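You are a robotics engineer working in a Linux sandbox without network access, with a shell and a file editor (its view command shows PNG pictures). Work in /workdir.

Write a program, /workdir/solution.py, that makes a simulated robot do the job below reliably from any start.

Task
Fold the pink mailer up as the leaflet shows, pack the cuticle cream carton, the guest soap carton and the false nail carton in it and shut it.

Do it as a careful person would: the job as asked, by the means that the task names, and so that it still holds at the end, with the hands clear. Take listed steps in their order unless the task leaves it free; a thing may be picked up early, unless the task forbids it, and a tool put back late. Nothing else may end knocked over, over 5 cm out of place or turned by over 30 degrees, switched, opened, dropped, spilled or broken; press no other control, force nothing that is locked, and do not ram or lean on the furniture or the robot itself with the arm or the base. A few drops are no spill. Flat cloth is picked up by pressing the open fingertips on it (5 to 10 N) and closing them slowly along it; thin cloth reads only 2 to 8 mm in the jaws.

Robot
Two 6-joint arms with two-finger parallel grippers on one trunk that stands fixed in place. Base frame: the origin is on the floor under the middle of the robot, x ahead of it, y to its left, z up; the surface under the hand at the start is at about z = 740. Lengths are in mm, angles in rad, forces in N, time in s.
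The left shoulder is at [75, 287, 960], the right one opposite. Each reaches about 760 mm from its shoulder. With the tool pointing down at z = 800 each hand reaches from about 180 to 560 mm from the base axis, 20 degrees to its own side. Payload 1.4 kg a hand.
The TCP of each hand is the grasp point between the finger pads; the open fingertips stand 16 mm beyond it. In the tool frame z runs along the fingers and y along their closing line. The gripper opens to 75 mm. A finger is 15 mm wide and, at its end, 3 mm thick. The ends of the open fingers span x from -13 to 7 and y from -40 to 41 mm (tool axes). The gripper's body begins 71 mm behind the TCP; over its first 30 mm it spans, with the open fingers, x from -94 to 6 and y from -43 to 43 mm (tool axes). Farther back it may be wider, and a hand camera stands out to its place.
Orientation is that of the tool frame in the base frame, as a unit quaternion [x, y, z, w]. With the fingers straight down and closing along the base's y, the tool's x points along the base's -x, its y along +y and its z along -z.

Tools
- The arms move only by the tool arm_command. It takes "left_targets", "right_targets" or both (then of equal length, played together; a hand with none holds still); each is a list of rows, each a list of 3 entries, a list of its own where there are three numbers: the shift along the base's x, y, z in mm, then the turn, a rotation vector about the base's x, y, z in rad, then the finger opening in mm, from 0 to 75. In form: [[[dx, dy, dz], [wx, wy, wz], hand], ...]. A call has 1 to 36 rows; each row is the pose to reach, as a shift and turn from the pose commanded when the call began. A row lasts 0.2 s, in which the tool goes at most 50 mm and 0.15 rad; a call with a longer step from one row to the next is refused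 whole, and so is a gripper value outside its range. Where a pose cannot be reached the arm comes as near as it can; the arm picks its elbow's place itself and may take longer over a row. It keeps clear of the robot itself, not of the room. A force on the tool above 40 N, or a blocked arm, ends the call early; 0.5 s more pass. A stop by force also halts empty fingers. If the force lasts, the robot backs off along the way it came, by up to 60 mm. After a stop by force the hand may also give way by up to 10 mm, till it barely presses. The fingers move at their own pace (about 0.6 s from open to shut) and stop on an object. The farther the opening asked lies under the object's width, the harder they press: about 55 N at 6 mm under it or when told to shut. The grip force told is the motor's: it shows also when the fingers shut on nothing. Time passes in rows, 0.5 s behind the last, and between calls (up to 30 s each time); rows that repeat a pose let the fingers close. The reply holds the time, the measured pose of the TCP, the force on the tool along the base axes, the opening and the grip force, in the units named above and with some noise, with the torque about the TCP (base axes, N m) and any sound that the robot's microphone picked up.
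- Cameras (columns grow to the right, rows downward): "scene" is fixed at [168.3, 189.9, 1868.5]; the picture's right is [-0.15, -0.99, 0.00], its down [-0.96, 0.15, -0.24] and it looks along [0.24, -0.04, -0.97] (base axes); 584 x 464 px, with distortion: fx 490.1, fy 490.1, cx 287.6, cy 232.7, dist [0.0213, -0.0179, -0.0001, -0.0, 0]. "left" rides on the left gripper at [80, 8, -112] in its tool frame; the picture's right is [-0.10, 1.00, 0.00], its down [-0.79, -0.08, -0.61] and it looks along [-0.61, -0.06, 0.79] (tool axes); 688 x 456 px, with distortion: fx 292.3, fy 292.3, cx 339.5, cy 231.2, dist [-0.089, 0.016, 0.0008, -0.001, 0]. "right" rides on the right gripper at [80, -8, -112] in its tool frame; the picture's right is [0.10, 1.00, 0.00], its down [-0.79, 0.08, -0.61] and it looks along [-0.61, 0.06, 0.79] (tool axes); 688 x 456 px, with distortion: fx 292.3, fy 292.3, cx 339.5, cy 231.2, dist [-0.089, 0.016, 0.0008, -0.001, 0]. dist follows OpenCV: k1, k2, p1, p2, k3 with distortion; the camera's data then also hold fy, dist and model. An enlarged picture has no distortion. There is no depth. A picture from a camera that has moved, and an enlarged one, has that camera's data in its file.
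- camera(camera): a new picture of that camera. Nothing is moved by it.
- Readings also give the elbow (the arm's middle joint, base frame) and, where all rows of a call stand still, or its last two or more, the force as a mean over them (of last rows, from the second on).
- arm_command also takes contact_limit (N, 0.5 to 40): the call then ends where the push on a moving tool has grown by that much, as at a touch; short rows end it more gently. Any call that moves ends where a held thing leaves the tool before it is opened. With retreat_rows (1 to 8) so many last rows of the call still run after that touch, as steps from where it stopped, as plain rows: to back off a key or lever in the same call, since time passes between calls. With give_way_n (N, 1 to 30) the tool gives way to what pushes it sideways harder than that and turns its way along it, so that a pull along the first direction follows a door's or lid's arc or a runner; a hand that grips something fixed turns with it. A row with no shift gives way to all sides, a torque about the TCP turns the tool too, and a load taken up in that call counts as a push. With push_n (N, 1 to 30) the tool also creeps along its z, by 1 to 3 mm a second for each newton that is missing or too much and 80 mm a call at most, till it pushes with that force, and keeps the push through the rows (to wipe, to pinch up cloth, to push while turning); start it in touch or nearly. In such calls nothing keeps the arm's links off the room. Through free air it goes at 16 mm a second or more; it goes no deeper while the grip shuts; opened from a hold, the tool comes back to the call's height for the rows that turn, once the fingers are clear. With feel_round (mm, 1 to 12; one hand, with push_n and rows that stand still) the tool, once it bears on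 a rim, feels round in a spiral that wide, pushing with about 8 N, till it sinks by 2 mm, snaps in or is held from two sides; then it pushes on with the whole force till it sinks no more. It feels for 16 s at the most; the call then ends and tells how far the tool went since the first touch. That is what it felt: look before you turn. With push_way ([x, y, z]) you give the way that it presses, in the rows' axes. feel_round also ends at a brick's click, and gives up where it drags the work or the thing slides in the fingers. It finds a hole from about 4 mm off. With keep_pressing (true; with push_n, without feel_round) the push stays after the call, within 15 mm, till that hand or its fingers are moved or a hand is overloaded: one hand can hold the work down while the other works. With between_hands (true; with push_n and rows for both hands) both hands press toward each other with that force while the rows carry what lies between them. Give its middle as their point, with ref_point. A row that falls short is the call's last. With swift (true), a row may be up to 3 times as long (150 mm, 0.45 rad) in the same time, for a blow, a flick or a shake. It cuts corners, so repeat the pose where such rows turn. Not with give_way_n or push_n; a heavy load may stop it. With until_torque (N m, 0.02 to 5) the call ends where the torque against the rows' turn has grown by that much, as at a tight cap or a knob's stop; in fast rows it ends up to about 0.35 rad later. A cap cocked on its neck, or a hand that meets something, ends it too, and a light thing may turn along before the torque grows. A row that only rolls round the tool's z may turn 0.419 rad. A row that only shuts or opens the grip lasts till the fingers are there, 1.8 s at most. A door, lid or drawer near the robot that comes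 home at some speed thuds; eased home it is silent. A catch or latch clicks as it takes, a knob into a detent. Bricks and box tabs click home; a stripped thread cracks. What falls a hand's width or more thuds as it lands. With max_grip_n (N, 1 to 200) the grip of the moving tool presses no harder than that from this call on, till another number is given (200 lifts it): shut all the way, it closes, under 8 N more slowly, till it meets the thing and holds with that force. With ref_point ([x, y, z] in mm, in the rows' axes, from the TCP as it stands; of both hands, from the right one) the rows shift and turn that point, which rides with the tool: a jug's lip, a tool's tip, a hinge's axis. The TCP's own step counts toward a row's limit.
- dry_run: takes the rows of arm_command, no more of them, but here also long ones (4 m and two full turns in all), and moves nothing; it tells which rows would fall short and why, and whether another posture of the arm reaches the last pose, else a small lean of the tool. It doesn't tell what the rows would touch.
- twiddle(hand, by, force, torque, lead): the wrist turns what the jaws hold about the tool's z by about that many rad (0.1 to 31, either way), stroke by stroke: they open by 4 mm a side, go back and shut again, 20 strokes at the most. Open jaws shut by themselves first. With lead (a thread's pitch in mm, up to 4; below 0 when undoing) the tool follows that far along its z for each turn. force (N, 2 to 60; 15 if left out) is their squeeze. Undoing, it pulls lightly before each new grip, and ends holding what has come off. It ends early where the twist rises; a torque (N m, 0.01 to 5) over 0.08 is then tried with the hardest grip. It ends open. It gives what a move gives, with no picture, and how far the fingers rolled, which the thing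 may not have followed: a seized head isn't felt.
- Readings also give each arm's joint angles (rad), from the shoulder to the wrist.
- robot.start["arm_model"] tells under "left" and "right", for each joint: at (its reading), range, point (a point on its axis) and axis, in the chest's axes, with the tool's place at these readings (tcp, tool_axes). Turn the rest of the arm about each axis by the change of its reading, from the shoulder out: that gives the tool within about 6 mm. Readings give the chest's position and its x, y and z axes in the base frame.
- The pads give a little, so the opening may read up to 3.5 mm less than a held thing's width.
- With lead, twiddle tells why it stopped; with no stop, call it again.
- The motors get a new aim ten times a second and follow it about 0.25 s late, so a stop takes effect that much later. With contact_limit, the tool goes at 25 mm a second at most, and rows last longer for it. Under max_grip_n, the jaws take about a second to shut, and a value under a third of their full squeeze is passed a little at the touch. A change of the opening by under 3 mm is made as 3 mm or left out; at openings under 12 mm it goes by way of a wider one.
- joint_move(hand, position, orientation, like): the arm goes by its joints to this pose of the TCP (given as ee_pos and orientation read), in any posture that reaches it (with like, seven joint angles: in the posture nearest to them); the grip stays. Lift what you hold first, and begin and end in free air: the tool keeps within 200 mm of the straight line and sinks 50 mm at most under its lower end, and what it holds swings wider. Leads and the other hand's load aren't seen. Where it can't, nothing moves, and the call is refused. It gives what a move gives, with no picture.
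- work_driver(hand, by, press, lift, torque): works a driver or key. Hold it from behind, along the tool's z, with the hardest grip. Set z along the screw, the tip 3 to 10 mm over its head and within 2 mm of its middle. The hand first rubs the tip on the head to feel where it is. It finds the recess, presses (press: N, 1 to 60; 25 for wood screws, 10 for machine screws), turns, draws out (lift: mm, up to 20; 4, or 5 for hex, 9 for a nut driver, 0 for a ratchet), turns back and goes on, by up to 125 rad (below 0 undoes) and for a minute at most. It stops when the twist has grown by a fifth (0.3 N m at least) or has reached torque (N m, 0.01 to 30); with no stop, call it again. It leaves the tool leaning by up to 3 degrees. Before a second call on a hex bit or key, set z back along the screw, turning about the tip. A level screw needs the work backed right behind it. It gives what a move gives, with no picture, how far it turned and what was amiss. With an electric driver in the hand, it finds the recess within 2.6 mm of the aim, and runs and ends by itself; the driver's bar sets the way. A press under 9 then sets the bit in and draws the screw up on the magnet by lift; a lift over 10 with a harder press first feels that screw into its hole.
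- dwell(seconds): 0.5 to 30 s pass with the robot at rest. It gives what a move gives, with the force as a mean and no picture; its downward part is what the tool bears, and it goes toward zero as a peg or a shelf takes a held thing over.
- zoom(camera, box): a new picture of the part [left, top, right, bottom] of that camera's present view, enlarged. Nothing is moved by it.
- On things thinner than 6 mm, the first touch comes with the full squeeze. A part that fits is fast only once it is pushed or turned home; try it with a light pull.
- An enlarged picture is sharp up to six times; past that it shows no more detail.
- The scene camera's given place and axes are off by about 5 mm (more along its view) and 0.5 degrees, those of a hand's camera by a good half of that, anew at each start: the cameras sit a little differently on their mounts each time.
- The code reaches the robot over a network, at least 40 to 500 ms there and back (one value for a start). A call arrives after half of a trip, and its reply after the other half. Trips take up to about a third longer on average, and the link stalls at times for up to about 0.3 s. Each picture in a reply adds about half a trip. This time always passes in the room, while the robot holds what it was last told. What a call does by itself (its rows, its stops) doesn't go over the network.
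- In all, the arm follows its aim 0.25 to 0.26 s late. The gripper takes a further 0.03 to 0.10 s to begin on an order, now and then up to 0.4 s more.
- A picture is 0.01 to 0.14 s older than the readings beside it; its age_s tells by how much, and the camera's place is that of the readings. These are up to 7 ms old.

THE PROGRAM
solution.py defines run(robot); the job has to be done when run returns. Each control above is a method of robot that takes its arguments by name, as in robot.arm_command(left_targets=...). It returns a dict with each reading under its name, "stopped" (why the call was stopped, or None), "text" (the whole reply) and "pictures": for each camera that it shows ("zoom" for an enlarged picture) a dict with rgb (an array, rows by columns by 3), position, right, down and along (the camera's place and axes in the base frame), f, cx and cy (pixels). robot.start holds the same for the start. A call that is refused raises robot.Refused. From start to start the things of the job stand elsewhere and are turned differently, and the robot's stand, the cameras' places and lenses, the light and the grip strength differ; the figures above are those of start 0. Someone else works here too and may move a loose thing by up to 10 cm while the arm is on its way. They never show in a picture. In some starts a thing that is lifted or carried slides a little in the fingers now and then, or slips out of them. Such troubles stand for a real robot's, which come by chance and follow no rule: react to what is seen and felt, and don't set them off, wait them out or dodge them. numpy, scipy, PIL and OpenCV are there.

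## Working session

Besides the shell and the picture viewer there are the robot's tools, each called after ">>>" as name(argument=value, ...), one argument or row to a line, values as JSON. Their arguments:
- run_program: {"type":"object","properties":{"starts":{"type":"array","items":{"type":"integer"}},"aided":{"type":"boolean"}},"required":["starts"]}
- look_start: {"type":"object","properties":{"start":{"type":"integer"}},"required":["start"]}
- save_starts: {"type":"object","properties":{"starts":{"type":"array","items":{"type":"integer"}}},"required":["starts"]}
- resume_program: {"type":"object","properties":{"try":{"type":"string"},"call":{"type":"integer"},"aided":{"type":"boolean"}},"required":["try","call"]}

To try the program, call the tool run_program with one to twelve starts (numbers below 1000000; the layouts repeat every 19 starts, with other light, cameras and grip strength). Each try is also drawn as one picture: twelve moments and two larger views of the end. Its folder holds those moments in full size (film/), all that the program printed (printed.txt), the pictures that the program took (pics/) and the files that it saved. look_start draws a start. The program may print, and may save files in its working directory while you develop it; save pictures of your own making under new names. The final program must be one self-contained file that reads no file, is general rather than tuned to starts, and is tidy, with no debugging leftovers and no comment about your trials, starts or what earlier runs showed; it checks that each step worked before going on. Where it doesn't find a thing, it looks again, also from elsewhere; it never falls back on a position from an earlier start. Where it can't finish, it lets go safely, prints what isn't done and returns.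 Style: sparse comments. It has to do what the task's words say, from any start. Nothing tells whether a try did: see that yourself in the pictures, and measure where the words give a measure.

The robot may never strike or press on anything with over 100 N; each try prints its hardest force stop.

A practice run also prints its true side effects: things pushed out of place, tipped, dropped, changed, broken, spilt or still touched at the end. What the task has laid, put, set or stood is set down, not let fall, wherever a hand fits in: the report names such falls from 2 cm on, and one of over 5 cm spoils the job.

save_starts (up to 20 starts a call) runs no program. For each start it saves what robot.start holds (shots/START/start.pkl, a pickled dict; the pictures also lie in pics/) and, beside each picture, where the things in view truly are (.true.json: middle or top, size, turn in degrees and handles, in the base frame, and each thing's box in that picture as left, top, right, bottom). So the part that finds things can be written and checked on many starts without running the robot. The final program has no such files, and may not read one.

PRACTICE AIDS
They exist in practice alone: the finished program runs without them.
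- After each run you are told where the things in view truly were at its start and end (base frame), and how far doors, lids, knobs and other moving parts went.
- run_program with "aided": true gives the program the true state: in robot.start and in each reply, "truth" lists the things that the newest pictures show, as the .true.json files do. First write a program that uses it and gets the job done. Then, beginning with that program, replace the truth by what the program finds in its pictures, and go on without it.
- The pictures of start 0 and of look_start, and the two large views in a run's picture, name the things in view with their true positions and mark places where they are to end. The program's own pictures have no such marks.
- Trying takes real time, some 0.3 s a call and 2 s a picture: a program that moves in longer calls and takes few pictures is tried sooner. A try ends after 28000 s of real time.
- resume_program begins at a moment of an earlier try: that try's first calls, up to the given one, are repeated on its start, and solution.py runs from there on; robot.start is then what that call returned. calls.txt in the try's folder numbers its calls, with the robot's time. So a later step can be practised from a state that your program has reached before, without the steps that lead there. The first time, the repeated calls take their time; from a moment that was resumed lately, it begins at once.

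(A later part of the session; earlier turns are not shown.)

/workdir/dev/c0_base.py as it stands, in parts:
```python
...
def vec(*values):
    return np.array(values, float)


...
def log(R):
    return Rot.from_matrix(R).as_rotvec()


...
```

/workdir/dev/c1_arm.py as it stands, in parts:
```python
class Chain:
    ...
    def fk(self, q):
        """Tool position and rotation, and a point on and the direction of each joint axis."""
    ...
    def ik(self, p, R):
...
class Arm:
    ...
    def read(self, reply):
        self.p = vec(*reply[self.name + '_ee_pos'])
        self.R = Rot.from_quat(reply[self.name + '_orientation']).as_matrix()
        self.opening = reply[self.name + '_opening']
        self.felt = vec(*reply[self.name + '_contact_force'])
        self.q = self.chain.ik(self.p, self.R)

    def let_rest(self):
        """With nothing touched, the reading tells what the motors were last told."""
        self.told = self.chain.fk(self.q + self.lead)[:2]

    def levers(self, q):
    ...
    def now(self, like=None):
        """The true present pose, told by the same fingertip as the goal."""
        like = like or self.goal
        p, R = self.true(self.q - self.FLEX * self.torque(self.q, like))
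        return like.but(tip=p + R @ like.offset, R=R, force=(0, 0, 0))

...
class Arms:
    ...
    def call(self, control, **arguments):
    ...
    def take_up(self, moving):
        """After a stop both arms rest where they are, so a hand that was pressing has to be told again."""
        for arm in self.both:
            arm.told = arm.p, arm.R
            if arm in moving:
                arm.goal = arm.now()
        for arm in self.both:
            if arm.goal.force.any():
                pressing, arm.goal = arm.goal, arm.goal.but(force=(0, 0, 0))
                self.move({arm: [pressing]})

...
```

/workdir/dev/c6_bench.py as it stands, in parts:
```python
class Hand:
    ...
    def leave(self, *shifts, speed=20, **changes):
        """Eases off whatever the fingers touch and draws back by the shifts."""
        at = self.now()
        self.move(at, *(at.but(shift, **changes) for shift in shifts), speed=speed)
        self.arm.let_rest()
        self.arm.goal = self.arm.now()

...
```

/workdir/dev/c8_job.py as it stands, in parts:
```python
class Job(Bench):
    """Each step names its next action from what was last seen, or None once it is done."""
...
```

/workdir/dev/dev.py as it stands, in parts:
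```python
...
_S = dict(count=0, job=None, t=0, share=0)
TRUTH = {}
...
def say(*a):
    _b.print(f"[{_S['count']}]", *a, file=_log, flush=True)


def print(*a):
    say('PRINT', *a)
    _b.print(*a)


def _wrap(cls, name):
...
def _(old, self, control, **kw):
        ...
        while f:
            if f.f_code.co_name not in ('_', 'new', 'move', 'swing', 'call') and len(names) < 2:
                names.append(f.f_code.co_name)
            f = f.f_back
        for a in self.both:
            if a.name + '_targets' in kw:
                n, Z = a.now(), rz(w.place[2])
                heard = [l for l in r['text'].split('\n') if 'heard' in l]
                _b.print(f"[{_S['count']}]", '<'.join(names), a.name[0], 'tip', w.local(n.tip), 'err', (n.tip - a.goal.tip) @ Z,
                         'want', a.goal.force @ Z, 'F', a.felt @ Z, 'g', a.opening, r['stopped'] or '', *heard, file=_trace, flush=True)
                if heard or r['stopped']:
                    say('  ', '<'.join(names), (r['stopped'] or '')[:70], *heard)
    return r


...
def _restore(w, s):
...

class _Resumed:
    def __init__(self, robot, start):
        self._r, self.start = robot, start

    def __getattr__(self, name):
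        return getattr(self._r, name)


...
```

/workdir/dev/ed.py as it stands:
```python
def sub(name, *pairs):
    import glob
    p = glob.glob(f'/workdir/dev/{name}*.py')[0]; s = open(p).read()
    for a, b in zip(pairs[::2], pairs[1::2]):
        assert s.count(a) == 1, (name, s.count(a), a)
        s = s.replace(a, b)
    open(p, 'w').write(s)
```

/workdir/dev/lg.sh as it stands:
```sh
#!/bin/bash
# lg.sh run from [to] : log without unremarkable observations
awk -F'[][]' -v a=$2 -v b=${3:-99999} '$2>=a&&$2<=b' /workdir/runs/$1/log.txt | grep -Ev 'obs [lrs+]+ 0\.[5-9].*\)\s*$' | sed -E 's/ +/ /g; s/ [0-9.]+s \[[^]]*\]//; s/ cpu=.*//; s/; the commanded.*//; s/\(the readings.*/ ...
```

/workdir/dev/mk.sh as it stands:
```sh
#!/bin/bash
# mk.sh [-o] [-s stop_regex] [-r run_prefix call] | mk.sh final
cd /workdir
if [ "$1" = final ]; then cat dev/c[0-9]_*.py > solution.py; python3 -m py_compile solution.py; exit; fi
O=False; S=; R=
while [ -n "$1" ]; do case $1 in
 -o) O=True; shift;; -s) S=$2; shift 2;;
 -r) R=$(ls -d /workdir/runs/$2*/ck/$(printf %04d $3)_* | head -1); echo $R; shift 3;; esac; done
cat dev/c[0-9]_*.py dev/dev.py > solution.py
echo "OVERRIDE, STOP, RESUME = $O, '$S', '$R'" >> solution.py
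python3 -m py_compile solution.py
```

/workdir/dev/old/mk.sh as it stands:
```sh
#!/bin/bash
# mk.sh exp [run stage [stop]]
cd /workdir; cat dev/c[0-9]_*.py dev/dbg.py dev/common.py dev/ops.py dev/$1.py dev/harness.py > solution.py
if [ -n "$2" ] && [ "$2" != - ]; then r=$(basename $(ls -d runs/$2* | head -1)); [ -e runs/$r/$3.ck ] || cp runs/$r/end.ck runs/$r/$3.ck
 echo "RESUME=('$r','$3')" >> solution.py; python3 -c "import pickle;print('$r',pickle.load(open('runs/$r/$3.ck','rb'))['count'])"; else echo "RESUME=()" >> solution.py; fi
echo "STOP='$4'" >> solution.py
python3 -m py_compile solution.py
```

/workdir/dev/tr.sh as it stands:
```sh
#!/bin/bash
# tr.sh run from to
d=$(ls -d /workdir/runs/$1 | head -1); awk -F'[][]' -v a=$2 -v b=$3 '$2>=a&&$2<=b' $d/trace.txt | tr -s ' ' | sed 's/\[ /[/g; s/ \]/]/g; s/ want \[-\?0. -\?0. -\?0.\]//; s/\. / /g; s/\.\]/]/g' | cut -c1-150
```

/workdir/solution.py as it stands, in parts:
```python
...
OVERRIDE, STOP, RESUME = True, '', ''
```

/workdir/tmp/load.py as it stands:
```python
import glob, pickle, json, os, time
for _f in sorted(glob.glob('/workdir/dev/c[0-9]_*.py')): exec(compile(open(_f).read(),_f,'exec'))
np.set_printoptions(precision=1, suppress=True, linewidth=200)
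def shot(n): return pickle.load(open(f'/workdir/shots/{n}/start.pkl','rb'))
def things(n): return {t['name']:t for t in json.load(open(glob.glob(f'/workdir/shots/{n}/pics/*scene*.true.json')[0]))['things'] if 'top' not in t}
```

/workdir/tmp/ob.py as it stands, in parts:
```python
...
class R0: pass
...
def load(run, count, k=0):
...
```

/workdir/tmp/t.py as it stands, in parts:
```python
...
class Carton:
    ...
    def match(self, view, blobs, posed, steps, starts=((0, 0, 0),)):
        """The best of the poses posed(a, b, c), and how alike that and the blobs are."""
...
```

```bash
cd /workdir && bash dev/lg.sh 090_start5 300 | tail -45; echo; bash dev/lg.sh 090_start16 300 | tail -120
```

```text
[311] obs l+s 0.82 d(-9,0,0.4) back=93~0 bearL=-38~1 bearR=-36~1/-36
[311] == force_front t=498
[331] obs l+s 0.91 d(-8,-0,-0.2) front=90~0/91 fearL=-36~0/-36 fearR=-37~1/-36
[331] == tuck_ear_1_back t=537
[356] obs l+s 0.85 d(-10,-3,-0.2) back=85~0/85
[379] obs l+s 0.90 d(-8,-1,-0.5) back=80~0/79 bearL=87~0/86
[379] == tuck_ear_1_front t=606
[403] obs l+s 0.91 d(-8,-1,0.6) fearL=91~1/89
[403] == right_back t=646
[423] obs l+s 0.83 d(-8,-1,-0.4) back=92~0/90
[423] == peel_side_1 t=674
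[447] obs l+s 0.80 d(-8,-1,-0.4) innerL=14~0
[447] == raise_side_1 t=709
[475] obs l+s 0.84 d(-7,-0,0.3) outerL=44~0 topL=24~2/6!FIX innerL=19~2/36!FIX
[475] == lock_side_1 t=751
[479] obs l+s 0.79 d(-8,-0,0.5) topL=7~2/6 innerL=35~2/36
[511] obs l+s 0.82 d(-7,-0,0.4) outerL=52~0 topL=41~3/30!FIX innerL=69~3/78!FIX
[511] == lock_side_1 t=809
[515] obs l+s 0.81 d(-7,-0,0.6) topL=31~3/30 innerL=75~3/78
[525] roll_side<lock_side stopped in row 5 (left hand): the held thing left the tool; the comman
[526] take_up<roll_side stopped in row 9 (right hand): the force on the tool passed its limit 
[526] PRINT Trying again: stopped in row 9 (right hand): the force on the tool passed its limit at 43 N 
[533] obs l+s 0.87 d(-8,1,-0.2) back=89~0/88 topL=29~2/33! innerL=85~2/78!FIX
[537] obs r+s 0.81 d(-8,0,-0.2) fearL=94~8/89! bearL=82~1 innerL=77~2
[540] == lock_side_1 t=884
[544] obs r+s 0.70 d(-8,0,-0.2) fearL=94~8/89! outerL=50~0
[565] obs l+s 0.76 d(-9,-2,-0.1) fearL=95~6/89!FIX bearL=82~1/86!
[573] roll_side<lock_side stopped in row 5 (left hand): the held thing left the tool; the comman
[577] roll_side<lock_side stopped in row 4 (left hand): the held thing left the tool; the comman
[578] take_up<roll_side stopped in row 9 (right hand): the force on the tool passed its limit 
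[578] PRINT Trying again: stopped in row 9 (right hand): the force on the tool passed its limit at 43 N 
[585] obs l+s 0.87 d(-8,0,-0.8) lid=-6~1/-5 fearL=94~5/88!FIX bearL=81~13/86! wingL=5~1/4 topL=3~3/14!FIX innerL=91~2/79!FIX
[589] obs r+s 0.86 d(-8,-0,-0.7) fearL=91~4/88! bearL=86~1 topL=16~2 innerL=78~2
[592] == lock_side_1 t=994
[596] obs r+s 0.75 d(-8,-0,-0.7) fearL=91~4/88!
[615] obs l+s 0.71 d(-10,-4,0.3) fearL=92~4/88!
[628] roll_side<lock_side stopped in row 2 (left hand): the held thing left the tool; the comman
[629] take_up<roll_side stopped in row 9 (right hand): the force on the tool passed its limit 
[629] PRINT Trying again: stopped in row 9 (right hand): the force on the tool passed its limit at 43 N 
[636] obs l+s 0.90 d(-8,-0,0.2) fearL=94~3/89! outerL=46~0/45 topL=19~3/15!
[640] obs r+s 0.87 d(-8,-1,0.2) fearL=94~3/89!
[643] == lock_side_1 t=1099
[643] PRINT Stopped: lock side failed four times. Not done: folding the left side; folding the right side; packing the cuticle cream carton; packing the guest s
[644] END t=1100

[308] obs l+s 0.82 d(-7,-3,-0.0) back=93~0 bearL=-39~1 bearR=-38~6/-37
[308] == force_front t=502
[330] obs l+s 0.89 d(-6,-4,-0.1) front=90~0/91 fearL=-36~1/-37 fearR=-39~1/-37
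[330] == tuck_ear_1_back t=540
[353] obs l+s 0.50 d(-8,-6,-0.3) back=81~0/82
[377] obs l+s 0.82 d(-7,-4,-0.2) bearL=87~1
[377] == tuck_ear_1_front t=603
[381] obs l+s 0.66 d(-7,-3,-0.1) back=87~1/80!FIX
[401] obs l+s 0.83 d(-7,-4,-0.3) front=79~0/80 back=79~0/80 fearL=87~1/86
[401] == right_front t=641
[418] obs l+s 0.82 d(-7,-4,-0.3) front=91~0/91
[418] == right_back t=666
[436] obs l+s 0.83 d(-6,-4,-0.3) back=91~0/90
[436] == peel_side_1 t=689
[460] obs l+s 0.84 d(-6,-3,-0.2) innerL=8~0
[460] == raise_side_1 t=722
[485] obs l+s 0.80 d(-6,-3,-0.2) outerL=44~0 topL=27~2/27 innerL=14~2/14
[485] == lock_side_1 t=759
[516] seat_side<lock_side heard: click
[521] obs l+s 0.81 d(-7,-5,-0.6) outerL=90~0/90 topL=95~4/95 innerL=86~4
[527] == tuck_ear_-1_front t=822
[527] carry [398. 225. 28.]
[570] obs r+s 0.81 d(-7,-4,-0.0) fearR=92~1/89!
[570] == tuck_ear_-1_back t=885
[570] carry [355. 235. 15.]
[577] obs s 0.68 d(-6,-5,0.3) fearR=92~1/89!
[600] obs r+s 0.72 d(-7,-3,0.1) fearR=92~1/78!FIX bearR=91~1/89
[600] == tuck_ear_-1_front t=931
[600] carry [398. 225. 28.]
[609] obs s 0.82 d(-7,-4,0.3) fearR=78~1/78
[636] obs r+s 0.82 d(-7,-4,-0.7) fearR=96~1/94
[636] == peel_side_-1 t=979
[636] carry [355. 235. 15.]
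[672] obs r+s 0.78 d(-7,-4,0.1) innerR=12~1
[672] == raise_side_-1 t=1033
[697] obs r+s 0.73 d(-7,-4,-0.6) outerR=43~0 topR=29~2/28
[697] == lock_side_-1 t=1072
[727] seat_side<lock_side heard: click
[732] obs r+s 0.77 d(-6,-4,-0.4) fearR=96~0/89!FIX outerR=90~0/90 topR=94~4/95 innerR=86~4/84
[735] obs r+s 0.70 d(-7,-4,-0.4) fearR=89~0
[738] == pack_0 t=1134
[738] carry [345. 145. -10.]
[753] locate green right True d[-11.4 -1.4 -0.5] -1 tilt 0
[758] locate green right True d[-12.7 0.9 -0.5] 0 tilt 0
[769] follow green right True d[-8.1 -1.2 -0.9] 1 tilt 1
[786] follow green right True d[-8.9 3.5 -0.2] -0 tilt 0
[786] == pack_1 t=1208
[788] locate orange right True d[-12.5 0.4 0. ] 0 tilt 0
[800] follow orange right True d[-8.6 -5.2 3.8] -0 tilt 0
[809] follow orange right True d[-10.2 -0.9 0.3] -3 tilt 0
[809] == pack_2 t=1241
[813] locate purple right True d[-11.5 -0.3 -0.5] 0 tilt 0
[824] follow purple right True d[-6.8 -1.9 0.1] -0 tilt 0
[831] follow purple right True d[-7.7 8.7 -0.2] 0 tilt 0
[831] == pack_2 t=1274
[835] locate purple scene True d[ -9.3 -20.1 0.5] -5 tilt 0
[835] PRINT Trying again: the false nail carton cannot be grasped where it lies.
[840] obs l+s 0.84 d(-6,-4,-0.3) lid=-3~1/-1
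[845] == fold_wing_-1 t=1306
[879] obs r+s 0.76 d(-8,-4,-0.0) wingR=91~7/87!
[882] obs r+s 0.77 d(-8,-4,-0.1) wingR=91~6/87!
[885] obs r+s 0.79 d(-8,-4,-0.0) wingR=87~0/87
[885] == fold_flap t=1367
[899] obs r+s 0.78 d(-8,-3,-0.7) lid=-13~0 flap=59~7
[905] obs r+s 0.83 d(-8,-3,-0.7) flap=55~1
[905] == fold_wing_1 t=1405
[943] obs l+s 0.64 d(-7,-4,-0.3) lid=-3~1 wingL=90~1
[943] == shut t=1486
[959] free<approach stopped in row 9 (right hand): the force on the tool passed its limit 
[960] PRINT Trying again: stopped in row 9 (right hand): the force on the tool passed its limit at 41 N 
[968] obs l+s 0.23 REJECTED d(-69,139,-24.2) lid=90~16/-2! flap=90~16/44!
[968] obs l+s 0.30 REJECTED d(-69,139,-24.2) lid=90~20/-2! flap=90~20/44!
[973] obs l+s 0.30 REJECTED d(-69,139,-24.2) lid=90~20/-2! flap=90~20/44!
[973] obs l+s 0.71 d(-8,-3,-0.1) lid=-4~2/-2 flap=88~2/44!FIX wingL=87~2/91! wingR=67~3
[977] obs r+s 0.82 d(-9,-2,-0.1) flap=43~2/44
[978] == fold_wing_-1 t=1556
[978] carry [345. 145. -10.]
[981] obs l+s 0.18 REJECTED d(-11,-2,-0.1) TILT12 flap=43~2/88!
[981] obs l+s 0.45 d(7,1,0.2) TILT12 front=72~1/91!FIX back=93~1/89! lid=-17~1/-1!FIX flap=89~1/88 wingR=73~4
[984] obs l+s 0.07 REJECTED d(5,-0,0.2) TILT19 front=91~1/91 back=93~1/89! lid=-1~1/-0 flap=89~1/85!
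[984] obs l+s 0.32 REJECTED d(5,-0,0.2) TILT19 back=93~12/89! flap=89~12/85!
[986] obs s 0.42 REJECTED d(37,-13,33.0) TILT19 back=93~12/89! flap=89~12/85!
[986] PRINT Trying again: the mailer cannot be made out.
[992] obs l+s 0.79 d(-5,-4,-0.5) back=88~1/90 flap=49~1/50 wingL=90~1/91 wingR=72~2/67!
[996] obs r+s 0.80 d(-7,-3,-0.7) wingR=67~0/67
[997] == fold_wing_-1 t=1601
[997] carry [345. 145. -10.]
[1000] obs l+s 0.22 REJECTED d(-8,-4,-0.7) TILT11 flap=50~0/95!
[1000] obs l+s 0.36 REJECTED d(-8,-4,-0.7) TILT11 flap=50~12/95!
[1002] obs s 0.44 REJECTED d(24,-13,21.0) TILT11 flap=50~12/95!
[1002] PRINT Trying again: the mailer cannot be made out.
[1008] obs l+s 0.38 REJECTED d(12,-30,34.0)
[1008] obs l+s 0.38 REJECTED d(12,-30,34.0)
[1010] obs s 0.85 d(-7,-5,0.0) back=91~1 wingR=71~3/68!
[1010] obs l+s 0.83 d(-7,-4,0.0) wingR=67~0/68
[1015] == fold_wing_-1 t=1642
[1015] carry [345. 145. -10.]
[1018] obs l+s 0.10 REJECTED d(-15,23,2.9) flap=51~0/54!
[1018] obs l+s 0.89 d(-7,-5,-0.6) flap=54~2/54
[1021] obs l+s 0.08 REJECTED d(-16,22,2.4)
[1021] obs l+s 0.87 d(-8,-5,-0.3) wingR=63~3
[1024] obs l+s 0.03 REJECTED d(-33,17,2.7) flap=56~1/82!
[1024] obs l+s 0.74 d(-8,-5,-0.4) back=86~1/90! lid=23~1/2!FIX flap=57~2/82!FIX wingR=21~2
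[1024] PRINT Trying again: the mailer does not stay in its place.
[1030] obs l+s 0.87 d(-7,-5,-0.6) back=91~0/90 lid=1~1/2 flap=54~1/54 wingR=66~1/68
[1035] == fold_wing_-1 t=1682
[1035] PRINT Stopped: fold wing failed four times. Not done: folding the wings and shutting the lid.
[1037] END t=1683
```

```bash
cd /workdir && bash dev/tr.sh 090_start16 810 836 | cut -c1-120; bash dev/tr.sh 090_start16 905 965 | cut -c1-130; ls runs/090_start16 runs/090_start16/film
```

```text
[810] go<pick r tip [50.6 -368.2 55] err [0.8 0.9 -0.6] F [2.1 0.5 -0.9] g 50.2 
[811] settle<pick r tip [51.1 -368.8 55.3] err [1.3 0.3 -0.2] F [2.5 1.7 0] g 50.2 
[812] settle<pick r tip [50.4 -369 56] err [0.5 0.2 0.4] F [2.8 1.2 -0.7] g 50.2 
[814] pick<pack r tip [41.4 -366.6 35.8] err [-0.8 -0.6 0.2] F [0.7 -0.8 1] g 50.2 
[815] settle<pick r tip [42.9 -364.7 35.7] err [0.8 1.3 0.1] F [-1.8 -1.5 1.3] g 50.2 
[816] settle<pick r tip [43 -364.9 35.7] err [0.8 1.1 0.1] F [-0.4 0.1 1.7] g 50.2 
[817] settle<pick r tip [42.9 -365.3 35.5] err [0.8 0.7 -0] F [0.4 -0.3 1.8] g 50.2 
[818] pick<pack r tip [40.3 -366.1 11] err [-1.9 0 0.5] F [0.4 -0.5 2] g 50.2 
[819] pick<pack r tip [40.5 -366.1 10.9] err [-1.7 -0 0.4] F [2.3 0.3 -0.1] g 33.0 
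[820] pick<pack r tip [46.3 -365.2 50.8] err [4.2 0.9 0.3] F [-0.7 1.4 -2.4] g 33.0 
[821] go<pack r tip [-7.3 30.8 86.2] err [-3.3 -1.2 1.2] F [-1.9 -7.3 0.1] g 33.0 
[822] settle<pack r tip [-4.3 32.1 85] err [-0.3 0.1 0] F [0.4 0.7 0.1] g 33.0 
[825] set_down<pack r tip [-3.1 30.8 80.1] err [0.9 -0.9 -0.2] F [-0.1 -1.1 2] g 33.0 
[826] set_down<pack r tip [-3.8 32.3 32.9] err [0.2 0.5 0.6] F [0.1 -0.8 2.2] g 33.0 
[827] set_down<pack r tip [-2.9 32.2 15.9] err [1.1 0.5 5.6] F [-2.7 -8.3 9.6] g 33.0 
[828] set_down<pack r tip [-2.6 33.2 38.3] err [1.4 1.4 -2] F [-0.3 -0.2 -2.3] g 39.8 
[829] go<pack r tip [-25.1 1.3 148.7] err [-0.1 1.3 -1.3] F [-0.6 -1.9 -2.4] g 39.8 
[832] leave<put_back r tip [-21.3 3.1 216.6] err [3.8 1.9 -2.2] F [-0.3 -1 -1.4] g 39.8 
[833] go<park r tip [58 -559.3 195.8] err [-2.9 -1.9 3.4] F [2.9 -0.7 0] g 74.9 
[834] go<park r tip [46.1 -568.5 192.3] err [-3.1 -1.6 2.3] F [3.7 -0.4 -0.8] g 74.9 
[836] back_out<clear l tip [-194.7 426.8 190.5] err [-4.2 0.4 0.5] F [-0 -0.3 0.3] g 74.6 
[906] free<park l tip [-20.7 81.2 34.6] err [3 -0.9 1] F [-1.4 0.8 0.6] g 34.1 
[907] leave<free l tip [-21.8 79.2 81.7] err [4.9 -2.1 1] F [-0.1 0.4 -2.5] g 34.1 
[908] go<park l tip [-192.4 430.4 190.9] err [-3.2 1.8 0.9] F [-0.3 -1.7 -0.3] g 74.6 
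[909] go<approach r tip [-51.6 -6.3 75.4] err [-0.1 -1.3 1.4] F [-2 -3.3 0.3] g 22.9 
[912] approach<pinch r tip [-51.2 -5.4 75.5] err [0.3 -0.4 1.5] F [-0.3 -0.1 0.9] g 22.9 
[913] settle<approach r tip [-51.4 -4.7 74.4] err [0.1 0.3 0.4] F [-0.5 0.3 1.4] g 22.9 
[914] pinch<hold_box r tip [-54.8 -7.1 23.2] err [-3.3 -2.1 -0.8] F [0.5 0.4 1.6] g 22.9 
[915] settle<pinch r tip [-51.3 -5.9 22.8] err [0.2 -0.9 -1.2] F [-1.2 -4.9 2.3] g 22.9 
[916] settle<pinch r tip [-51.8 -4.2 23.6] err [-0.3 0.8 -0.4] F [-1.6 -4.3 1] g 22.9 
[917] pinch<hold_box r tip [-51.3 -4 23.7] err [0.2 1 -0.3] F [0.3 -0.8 2] g 2.3 
[918] hold_box<fold_wing r tip [-51.3 -5.5 22.6] err [-0.1 -1.5 -1.1] want [2 -0 -20] F [-1.7 -5.7 25.6] g 2.3 
[919] go<approach l tip [76.6 183 134.8] err [-2 2 -0.8] F [-3.8 -3.9 0.5] g 38.2 
[922] approach<fold_wing l tip [75.5 181.8 134.2] err [-3.1 0.9 -1.3] F [3.6 3.7 0.3] g 38.2 
[923] settle<approach l tip [76.4 181.1 135.1] err [-2.3 0.2 -0.5] F [1.3 0.6 -0.4] g 38.2 
[924] settle<approach l tip [78.1 181.2 135.8] err [-0.5 0.3 0.2] F [-2.5 -1.9 -1.3] g 38.2 
[925] fold_wing<advance l tip [78.1 106 104.8] err [-0.4 0.1 -0.8] F [4 3 -1.5] g 38.2 
[926] track<fold_wing l tip [62.2 112.9 109.3] err [0.4 1.9 -0.2] F [4.2 2 -2.2] g 38.2 
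[927] track<fold_wing l tip [41.8 110 109.8] err [-1.5 0.8 -0.8] want [-3 -1.1 0] F [5.7 4.4 -1.3] g 38.0 
[928] track<fold_wing l tip [32.2 105.8 109.6] err [0.2 0.8 -0.4] want [-3.1 -2.6 -0.1] F [6 5.9 -0.9] g 38.0 
[929] track<fold_wing l tip [20.9 96 110.6] err [-1.4 -1.1 0.8] want [-2 -3.5 -0.1] F [3.8 3.6 0.1] g 38.0 
[930] track<fold_wing l tip [16.9 85.2 113.7] err [-2 -2.6 2.6] want [-0.7 -3.9 0] F [1.9 4.5 -2.1] g 38.2 
[931] track<fold_wing l tip [22.5 76.4 115.8] err [-0.4 -2.2 1.8] want [0.5 -4 -0.1] F [1.1 3.6 -1.5] g 38.2 
[932] track<fold_wing l tip [29.7 66.5 118.2] err [1.1 -1.5 2.1] want [1.7 -3.6 -0.3] F [1.2 4 -1.4] g 38.2 
[933] track<fold_wing l tip [35.6 57.3 117.4] err [2.2 -0.6 2] want [2.8 -2.8 -0.6] F [2 3.4 -0.6] g 38.2 
[934] fold_wing<advance l tip [54.6 44.9 112.5] err [-4 -0.1 2.5] F [-4.3 0.6 3] g 7.0 
[935] fold_wing<advance l tip [60.9 166 111.4] err [2.3 1 1.4] F [-3.7 -3.6 1.8] g 36.4 
[936] go<survey l tip [-54.1 88.7 127.9] err [0.9 -1.3 2.9] F [2.3 0.1 0.5] g 0.0 
[937] take_up<go r tip [-51.5 -12 10.4] err [-0.3 -7.8 -13.4] want [2 -0 -20] F [-5.8 -4.8 38.4] g 2.9 
[938] back_out<survey l tip [49.7 70.5 108.4] err [-0.9 2.5 -1.6] F [3.3 3.1 -0.9] g 38.2 
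[939] back_out<survey l tip [85.5 185.7 133.1] err [6.4 5.2 -2.5] F [-4.5 -3.5 0.8] g 38.2 
[940] go<survey l tip [-8.4 179.6 111.9] err [-4.4 -3.1 1.4] F [2.5 1.4 -1.3] g 5.2 
[941] go<survey l tip [-14 187.9 110.9] err [-4 -2.1 0.9] F [3.8 1 0] g 0.0 
[944] go<approach l tip [-7.9 87 115.3] err [-2.9 1 1.5] F [-2.6 -1 -1.5] g 0.0 
[947] approach<hold l tip [-9.8 86 114.1] err [-4.8 -0 0.2] F [2.6 2.6 -1.1] g 0.0 
[948] settle<approach l tip [-8.2 86.4 114.1] err [-3.2 0.4 0.3] F [-2.2 -1.8 -0.2] g 0.0 
[949] settle<approach l tip [-4.9 85.6 114.4] err [0.1 -0.4 0.6] F [-2.8 -1.4 0.1] g 0.0 
[950] land<hold l tip [-3.7 85.1 78.8] err [1.3 -0.9 2] F [0.5 -1 1.7] g 0.0 
[951] settle<land l tip [-3.5 85.8 77] err [1.5 -0.2 0.1] F [0.3 0.1 2.2] g 0.0 
[952] settle<land l tip [-5.5 85.6 76.4] err [-0.5 -0.4 -0.4] F [1.9 -0.3 0.1] g 0.0 
[953] land<hold l tip [-5.8 86.8 69.4] err [-0.8 0.8 0.6] F [-0.1 -0.5 1.1] g 0.0 
[954] land<hold l tip [-5.3 86.5 67.7] err [-0.3 0.5 0.4] F [-1 -0.3 1.9] g 0.0 
[955] land<hold l tip [-6.5 86.4 66.6] err [-1.5 0.4 0.8] F [0.4 0.3 2.8] g 0.0 
[956] land<hold l tip [-6.5 84.9 66.4] err [-1.5 -1.1 2] F [-0.5 0.9 4.7] g 0.0 
[957] land<hold l tip [-6.5 83.8 66] err [-1.5 -2.2 3.1] F [-0.2 2.4 7.3] g 0.0 
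[958] land<hold l tip [-5.3 86.6 64.8] err [0.5 2.7 -1.9] want [0 0 -22] F [1.1 3 22] g 0.0 
[959] free<approach r tip [-53.9 -16 2.6] err [-2.1 -3.3 -5.5] F [0.1 2.1 6.7] g 28.9 stopped in row 9 (right hand): the force on 
[960] take_up<free l tip [-8 86 63.5] err [-2.2 2.1 -3.2] want [0 0 -22] F [2.3 2.9 26.2] g 0.0 
[961] leave<free l tip [-7 86.5 105.4] err [1.1 0.5 -3.1] F [0.8 1.2 -2.4] g 0.0 
[962] go<park l tip [-188.6 429.7 191.1] err [-1.8 1.1 1.1] F [-1.8 -4.6 -1.7] g 74.9 
[963] free<clear r tip [-51.9 -16.2 1.6] err [-0.1 -0.6 -0.9] F [-2.8 3.3 4] g 33.8 
[964] leave<free r tip [-56.1 -17.6 43.2] err [1.8 -1.4 -4.4] F [1 -0 -2.6] g 33.8 
[965] go<park r tip [35 -569.1 191.7] err [-0.3 -0.4 1.7] F [2.9 -0.9 0.4] g 74.9 
runs/090_start16:
calls.txt
ck
film
film.png
im
log.txt
obs
pics
printed.txt
solution.py
start.pkl
trace.txt

runs/090_start16/film:
00_0s.png
01_40s.png
02_86s.png
03_172s.png
04_274s.png
05_438s.png
06_613s.png
07_759s.png
08_940s.png
09_1287s.png
10_1531s.png
11_1683s.png
```

```bash
cd /workdir && cat tmp/ob.py; cat dev/mont.py; cat dev/ed.py
```

```text
import sys
exec(open('/workdir/tmp/load.py').read())
_d = open('/workdir/dev/dev.py').read()
_S = {}; TRUTH = {}
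exec(_d[_d.index('def _restore'):_d.index("@_wrap(World, 'observe')")])
def picture(run, count):
    p = pickle.load(open(f'/workdir/runs/{run}/im/{count}.pkl', 'rb')); p['rgb'] = cv2.imdecode(p['rgb'], 1)
    return p
class R0: pass
_jobs = {}
def load(run, count, k=0):
    s = pickle.load(open(sorted(glob.glob(f'/workdir/runs/{run}/obs/{count:04d}_*'), key=lambda f: int(f.split('_')[-1][:-4]))[k], 'rb'))
    if run not in _jobs:
        r = R0(); r.start = pickle.load(open(f'/workdir/runs/{run}/start.pkl', 'rb')); _jobs[run] = Job(r)
    w = _jobs[run]; TRUTH.clear(); _restore(w, s); _S['shown'] = {n: w[n] for n in BLANK.index}
    views = []
    for cam, c in s['views']:
        pic = picture(run, c); w.arms.call = lambda *a, **k: {'pictures': {cam: pic}}
        v = w.view(cam); v.rgb = cv2.undistort(np.ascontiguousarray(pic['rgb'][:, :, ::-1]), np.r_[np.c_[np.diag(v.f), v.c], [UP]], vec(*pic.get('dist', np.zeros(5)))); v.count = c
        views.append(v)
    return w, views, s
def draw(w, v):
    im = v.rgb.copy(); im[v.hidden > 0] = im[v.hidden > 0] * 0.6 + (60, 0, 0)
    own, pts, uv, across, _, plain = v.rim(*w.frames())
    for p, pl in zip(uv, plain): cv2.circle(im, tuple(np.int32(p * 8)), 10, (0, 200, 0) if pl else (0, 255, 255), -1, cv2.LINE_AA, 3)
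    return cv2.resize(im, None, fx=456 / im.shape[0], fy=456 / im.shape[0])
def sheet(ims, cols=2, width=1300):
    W = max(i.shape[1] for i in ims); ims = [np.pad(i, ((0, 0), (0, W - i.shape[1]), (0, 0))) for i in ims]; ims += [0 * ims[0]] * (-len(ims) % cols)
    im = np.vstack([np.hstack(ims[i:i + cols]) for i in range(0, len(ims), cols)]); k = min(1, width / im.shape[1])
    cv2.imwrite('/workdir/tmp/a.png', cv2.resize(im, None, fx=k, fy=k, interpolation=cv2.INTER_AREA))
if __name__ == '__main__':
    ims = []
    for c in sys.argv[2:]:
        w, views, s = load(sys.argv[1], *map(int, c.split('.')))
        print('prior', {n: f'{w[n]:.0f}~{w.spread(n):.0f}' for n in BLANK.index if w[n] or w.spread(n)})
        ok = w.observe(views, *s['args'][0], **s['args'][1]); print(ok, w.place, _compare(w, views[0].count))
        ims += [draw(w, v) for v in views]
    sheet(ims)
import sys,cv2,numpy as np,glob,os
# usage: mont.py dir cols width names...
d=sys.argv[1]; cols=int(sys.argv[2]); W=int(sys.argv[3]); fs=[]
for n in sys.argv[4:]: fs+=sorted(glob.glob(os.path.join(d,n+'.png')))
ims=[]
for f in fs:
    im=cv2.imread(f); H=int(W*0.73); k=min(W/im.shape[1],H/im.shape[0]); im=cv2.resize(im,None,fx=k,fy=k,interpolation=cv2.INTER_AREA if k<1 else cv2.INTER_CUBIC)
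    o=np.zeros((H,W,3),np.uint8); o[:im.shape[0],:im.shape[1]]=im[:H,:W]; cv2.putText(o,os.path.basename(f)[:-4],(4,16),0,0.55,(0,255,0),2); ims.append(o)
if not ims: cv2.imwrite('/workdir/tmp/a.png',np.zeros((8,8,3),np.uint8)); sys.exit('no pictures')
while len(ims)%cols: ims.append(ims[0]*0)
cv2.imwrite('/workdir/tmp/a.png',np.vstack([np.hstack(ims[i:i+cols]) for i in range(0,len(ims),cols)]))
def sub(name, *pairs):
    import glob
    p = glob.glob(f'/workdir/dev/{name}*.py')[0]; s = open(p).read()
    for a, b in zip(pairs[::2], pairs[1::2]):
        assert s.count(a) == 1, (name, s.count(a), a)
        s = s.replace(a, b)
    open(p, 'w').write(s)
```

```bash
cd /workdir && sed -n '936,938p' runs/090_start16/calls.txt | cut -c1-400; head -3 runs/090_start16/calls.txt | cut -c1-300; cat tmp/load.py; cat > tmp/told.py <<'E'
exec(open('/workdir/tmp/ob.py').read().split("if __name__")[0])
run=sys.argv[1]
r = R0(); r.start = pickle.load(open(f'/workdir/runs/{run}/start.pkl', 'rb')); w=Job(r)
for f in sorted(glob.glob(f'/workdir/runs/{run}/obs/*'))[30::5]:
    s=pickle.load(open(f,'rb')); _restore(w,s)
    for a in w.arms.both:
        p,_,pts,ax=a.chain.fk(a.q)
        tq=np.cross(ax,p-pts)@-a.felt
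        d=np.degrees(a.chain.ik(*a.told)-a.q)
        if abs(a.felt[2])>8 or a.name=='left': print(s['count'],a.name[0],a.felt,np.round(d,2),np.round(np.degrees(a.GIVE*tq),2))
E
sed -i 's/precision=1/precision=2/' tmp/load.py; python3 tmp/told.py 090_start16 | head -50
```

```text
936 1459.7 s arm_command
937 1461.8 s arm_command
938 1469.7 s arm_command
1 5.4 s arm_command
2 5.5 s camera
3 5.8 s zoom
import glob, pickle, json, os, time
for _f in sorted(glob.glob('/workdir/dev/c[0-9]_*.py')): exec(compile(open(_f).read(),_f,'exec'))
np.set_printoptions(precision=1, suppress=True, linewidth=200)
def shot(n): return pickle.load(open(f'/workdir/shots/{n}/start.pkl','rb'))
def things(n): return {t['name']:t for t in json.load(open(glob.glob(f'/workdir/shots/{n}/pics/*scene*.true.json')[0]))['things'] if 'top' not in t}
162 l [0.3 0.9 0. ] [-0.25 -0.23  0.37 -0.34  0.21  0.54] [-0.01  0.    0.04  0.76 -0.13  0.06]
192 l [-0.8 -1.7 -0.7] [ 0.17  0.38 -0.2   0.4   0.28  0.21] [ 0.   -0.04 -0.11 -1.47  0.1  -0.07]
254 l [ 2.2  0.7 -0.4] [ 0.61  0.84 -1.09  0.19 -1.43 -0.8 ] [-0.01  0.01  0.12  1.84 -0.13  0.36]
308 l [1.5 0.9 0.1] [ 0.79  0.72 -1.31  0.33 -1.72 -1.2 ] [-0.02  0.03  0.1   1.38 -0.43  0.33]
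308 r [-2.8 -0.5 25. ] [-0.01  1.39  1.04  8.74 -2.37 -0.15] [-0.16  1.77  1.    6.57 -3.96  0.56]
377 l [2.5 1.5 0.5] [-0.32  0.09  0.15 -1.11  0.73  0.23] [-0.04  0.06  0.19  2.34 -0.7   0.56]
377 r [-2.1  0.9 25.5] [ 0.12  2.03  1.46 10.27 -6.58  2.09] [-0.23  2.42  1.38  7.8  -7.51  1.46]
422 l [-5.1 -3.6 -1.1] [ 0.11 -0.91  2.23 -1.07 -0.42 -0.32] [ 0.16 -0.15 -0.26 -4.5   0.11 -1.13]
422 r [-1.3 -0.1 26.5] [ 0.22  2.39  0.67 12.94 -2.78  0.71] [-0.11  2.5   1.46  9.63 -3.02  0.39]
485 l [-1.   0.6  0.9] [ 0.23  0.27  0.35 -1.38  0.79  0.29] [-0.04  0.03 -0.01 -0.58 -0.7   0.01]
485 r [-0.7 -0.5 26.4] [ 0.18  2.35  0.79 12.85 -2.79  0.59] [-0.04  2.49  1.45  9.55 -2.42  0.23]
530 l [0.7 0.5 0.8] [ 0.18  0.41  0.34 -1.2  -0.22 -0.84] [-0.02  0.06  0.09  0.75 -0.28  0.16]
530 r [-1.1 -0.9 25.2] [ 0.19  2.2   1.08 12.61 -2.95  0.11] [-0.05  2.36  1.35  8.69 -2.45  0.27]
580 l [-2.   0.  22.7] [-0.26  1.07  0.76  2.4  -0.23  0.14] [-0.    0.83  0.64  1.17 -0.4   0.11]
645 l [-0.9 -0.4 24.9] [-0.13  0.77  0.95  1.94 -0.37 -0.07] [ 0.01  0.94  0.77  1.96  0.06 -0.03]
700 l [-1.2 -0.1 24.2] [-0.23  0.78  0.88  2.14 -0.09  0.22] [ 0.    0.91  0.73  1.69 -0.13  0.03]
769 l [-0.1 -1.1  0.3] [-0.56 -0.26  0.62 -0.47  0.54  1.19] [ 0.03  0.02 -0.03 -0.87  0.34 -0.12]
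831 l [-0.4 -0.3  0.2] [-0.56 -0.37  0.61 -0.61  0.51  1.19] [-0.01  0.01 -0.01 -0.39 -0.18  0.04]
879 l [-0.8  1.1 20.9] [ 0.36  0.8   0.83  3.07 -0.49  0.34] [-0.04  0.93  0.69  2.21 -1.16  0.31]
902 l [ 0.   0.9 17.5] [ 0.36  0.79  0.75  3.28 -0.52 -0.36] [-0.04  0.8   0.63  2.41 -1.05  0.28]
946 l [-2.7 -0.6 -1.5] [ 0.35  0.64 -0.06 -1.21 -1.4  -0.01] [ 0.05 -0.11 -0.22 -1.96 -0.27 -0.15]
946 r [-3.6 -0.6 34.4] [-0.06  0.14  0.73  4.16 -2.64  0.87] [-0.25  2.8   1.51  4.67 -4.08  0.81]
977 l [-2.3 -3.8 -1. ] [ 0.16  0.15 -0.07  0.28  0.42  0.57] [-0.02 -0.07 -0.23 -3.53 -0.17 -0.06]
986 l [-1.5  1.6  2.6] [ 0.11  0.13  0.18 -0.2  -0.61 -0.38] [-0.03  0.12 -0.02 -1.48 -0.46  0.39]
1002 l [-1.1 -0.1  3.1] [ 0.3   0.15  0.21 -0.91 -0.32 -0.9 ] [ 0.05  0.17  0.09 -0.37  0.53  0.01]
1014 l [-1.8 -3.4 -0.3] [ 0.23 -0.48  0.22  0.28 -0.49 -0.19] [-0.   -0.03 -0.18 -3.11  0.03 -0.1 ]
1024 l [-4.1  3.9  2. ] [ 0.01  0.27 -0.24 -0.48 -0.41 -0.35] [-0.06  0.03 -0.23 -4.3  -0.73  0.7 ]
```

```bash
cd /workdir/dev && python3 - <<'E'
from ed import sub
sub('c1',
"""        self.felt = vec(*reply[self.name + '_contact_force'])
""","""        self.felt, self.twist = vec(*reply[self.name + '_contact_force']), vec(*reply[self.name + '_ft_torque'])
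""",
'''        """With nothing touched, the reading tells what the motors were last told."""
        self.told = self.chain.fk(self.q + self.lead)[:2]
''','''        """The reading and the motors' effort tell what the motors were last told."""
        p, _, points, axes = self.chain.fk(self.q)
        effort = np.cross(axes, p - points) @ self.felt + axes @ self.twist * 1000
        self.told = self.chain.fk(self.q - self.GIVE * effort)[:2]
''',
"""            arm.told = arm.p, arm.R
""","""            arm.let_rest()
""")
s=open('dev.py').read()
s=s.replace("""                _b.print(f"[{_S['count']}]", '<'.join(names), a.name[0],""","""                told = a.told
                a.let_rest()
                cmd, a.told = a.told, told
                _b.print(f"[{_S['count']}]", '<'.join(names), a.name[0], *(['cmd', (cmd[0] - told[0]) @ Z, np.degrees(log(cmd[1] @ told[1].T)) @ Z] if PROBE else []),""")
s=s.replace("""class _Resumed:""",'''@_wrap(Hand, 'move')
def _(old, self, *poses, **k):
    caller = _sys._getframe(2).f_code.co_name
    if not (PROBE and re.match(PROBE, caller)):
        return old(self, *poses, **k)
    n = 3 if len(poses) > 7 or poses[0] is poses[-1] else 2
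    n = len(poses) if poses[0] is poses[-1] else n
    for i in range(0, len(poses), n):
        old(self, *poses[i:i + n], **k)
        count = _S['count']
        self.arms.call('camera', camera=self.name)
        self.arms.call('camera', camera='scene')
        side = 'L' if self.name == 'left' else 'R'
        names = ['outer' + side, 'top' + side, 'inner' + side, 'fear' + side, 'bear' + side, 'wing' + side, 'front', 'back', 'lid', 'flap']
        say('  probe', caller, self.now().tip.round(), self.arm.felt.round(), self.arm.opening,
            *(f"{n[:2]}{TRUTH[n][1]['now']:.0f}" for n in names if n in TRUTH and TRUTH[n][0] > count))


class _Resumed:''')
open('dev.py','w').write(s)
s=open('mk.sh').read()
s=s.replace('O=False; S=; R=','O=False; S=; R=; P=').replace(' -o) O=True; shift;;',' -o) O=True; shift;; -p) P=$2; shift 2;;').replace("""OVERRIDE, STOP, RESUME = $O, '$S', '$R'""","""OVERRIDE, STOP, RESUME, PROBE = $O, '$S', '$R', '$P'""")
open('mk.sh','w').write(s)
E
cd .. && bash dev/mk.sh -o -p lift_side -s lock_side -r 090_start0 416
```

```text
/workdir/runs/090_start0/ck/0416_raise_side_1.pkl
```

>>> resume_program(
  try="090_start0",
  call=416,
  aided=true,
)

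```text
start 0: the program ran to its end; ended at 793 s after 69 calls; force stops 0; side effects: gift is still touched; picture: runs/091_start0/film.png
truly, at the start (base frame, mm): pink mailer middle [381.0, 204.0, 741.0], turned -89.0 degrees; cuticle cream carton middle [433.0, -132.0, 753.0], turned 134.0 degrees; pink mailer top [385.0, 204.0, 743.0], turned -89.0 degrees; guest soap carton middle [389.0, -173.0, 752.0], turned 134.0 degrees; false nail carton middle [344.0, -216.0, 752.0], turned 134.0 degrees; gift tray middle [389.0, -173.0, 746.0], turned 134.0 degrees; pink mailer right front ear middle [301.0, 95.0, 741.0], turned to -0.0 degrees (shut 90.0, open 0.0); pink mailer right inner wall middle [384.0, 15.0, 741.0], turned to -0.0 degrees (shut 90.0, open 0.0); pink mailer front wall middle [299.0, 202.0, 741.0], turned to 0.0 degrees (shut 90.0, open 0.0); pink mailer right outer wall middle [383.0, 84.0, 741.0], turned to -0.0 degrees (shut 90.0, open 0.0); pink mailer right wall top middle [383.0, 49.0, 741.0], turned to -0.0 degrees (shut 90.0, open 0.0); pink mailer right back ear middle [464.0, 97.0, 741.0], turned to 0.0 degrees (shut 90.0, open 0.0); pink mailer left front ear middle [298.0, 310.0, 741.0], turned to -0.0 degrees (shut 90.0, open 0.0); pink mailer back wall middle [464.0, 205.0, 741.0], turned to -0.0 degrees (shut 90.0, open 0.0); pink mailer left outer wall middle [379.0, 324.0, 741.0], turned to -0.0 degrees (shut 90.0, open 0.0); pink mailer left wall top middle [379.0, 358.0, 741.0], turned to -0.0 degrees (shut 90.0, open 0.0)
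truly, at the end (base frame, mm): pink mailer middle [351.0, 265.0, 741.0], turned -111.0 degrees; cuticle cream carton middle [433.0, -132.0, 753.0], turned 134.0 degrees; pink mailer top [355.0, 264.0, 743.0], turned -111.0 degrees; guest soap carton middle [389.0, -173.0, 752.0], turned 134.0 degrees; false nail carton middle [344.0, -216.0, 752.0], turned 134.0 degrees; pink mailer right outer wall middle [308.0, 153.0, 742.0], turned to 0.0 degrees (shut 90.0, open 0.0); pink mailer right front ear middle [254.0, 193.0, 772.0], turned to -37.7 degrees (shut 90.0, open 0.0); pink mailer front wall middle [304.0, 284.0, 773.0], turned to 92.4 degrees (shut 90.0, open 0.0); pink mailer right back ear middle [375.0, 146.0, 772.0], turned to -38.5 degrees (shut 90.0, open 0.0); pink mailer right wall top middle [295.0, 121.0, 742.0], turned to -0.3 degrees (shut 90.0, open 0.0); pink mailer back wall middle [399.0, 247.0, 773.0], turned to 90.9 degrees (shut 90.0, open 0.0); pink mailer left inner wall middle [404.0, 401.0, 818.0], turned to 18.5 degrees (shut 90.0, open 0.0); pink mailer right lid wing middle [362.0, 154.0, 854.0], turned to 0.1 degrees (shut 90.0, open 0.0); pink mailer left front ear middle [356.0, 355.0, 771.0], turned to 89.1 degrees (shut 90.0, open 0.0); pink mailer right inner wall middle [283.0, 89.0, 741.0], turned to 0.2 degrees (shut 90.0, open 0.0); pink mailer left lid wing middle [434.0, 341.0, 854.0], turned to 1.2 degrees (shut 90.0, open 0.0)
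truly, parts that move: pink mailer right front ear turns from 90 (shut) to 0 (open) degrees: -0 at the start, -72.7 to -0 on the way, -37.7 at the end; pink mailer right inner wall turns from 90 (shut) to 0 (open) degrees: -0 at the start, -0 to 0.3 on the way, 0.2 at the end; pink mailer front wall turns from 90 (shut) to 0 (open) degrees: 0 at the start, 0 to 162.3 on the way, 92.4 at the end; pink mailer right outer wall turns from 90 (shut) to 0 (open) degrees: -0 at the start, -0.2 to 0.8 on the way, 0 at the end; pink mailer right wall top turns from 90 (shut) to 0 (open) degrees: -0 at the start, -0.3 to -0 on the way, -0.3 at the end; pink mailer right back ear turns from 90 (shut) to 0 (open) degrees: 0 at the start, -68.1 to 0.1 on the way, -38.5 at the end; pink mailer left front ear turns from 90 (shut) to 0 (open) degrees: -0 at the start, -72.7 to 165.3 on the way, 89.1 at the end; pink mailer back wall turns from 90 (shut) to 0 (open) degrees: -0 at the start, -0.2 to 161.6 on the way, 90.9 at the end
```

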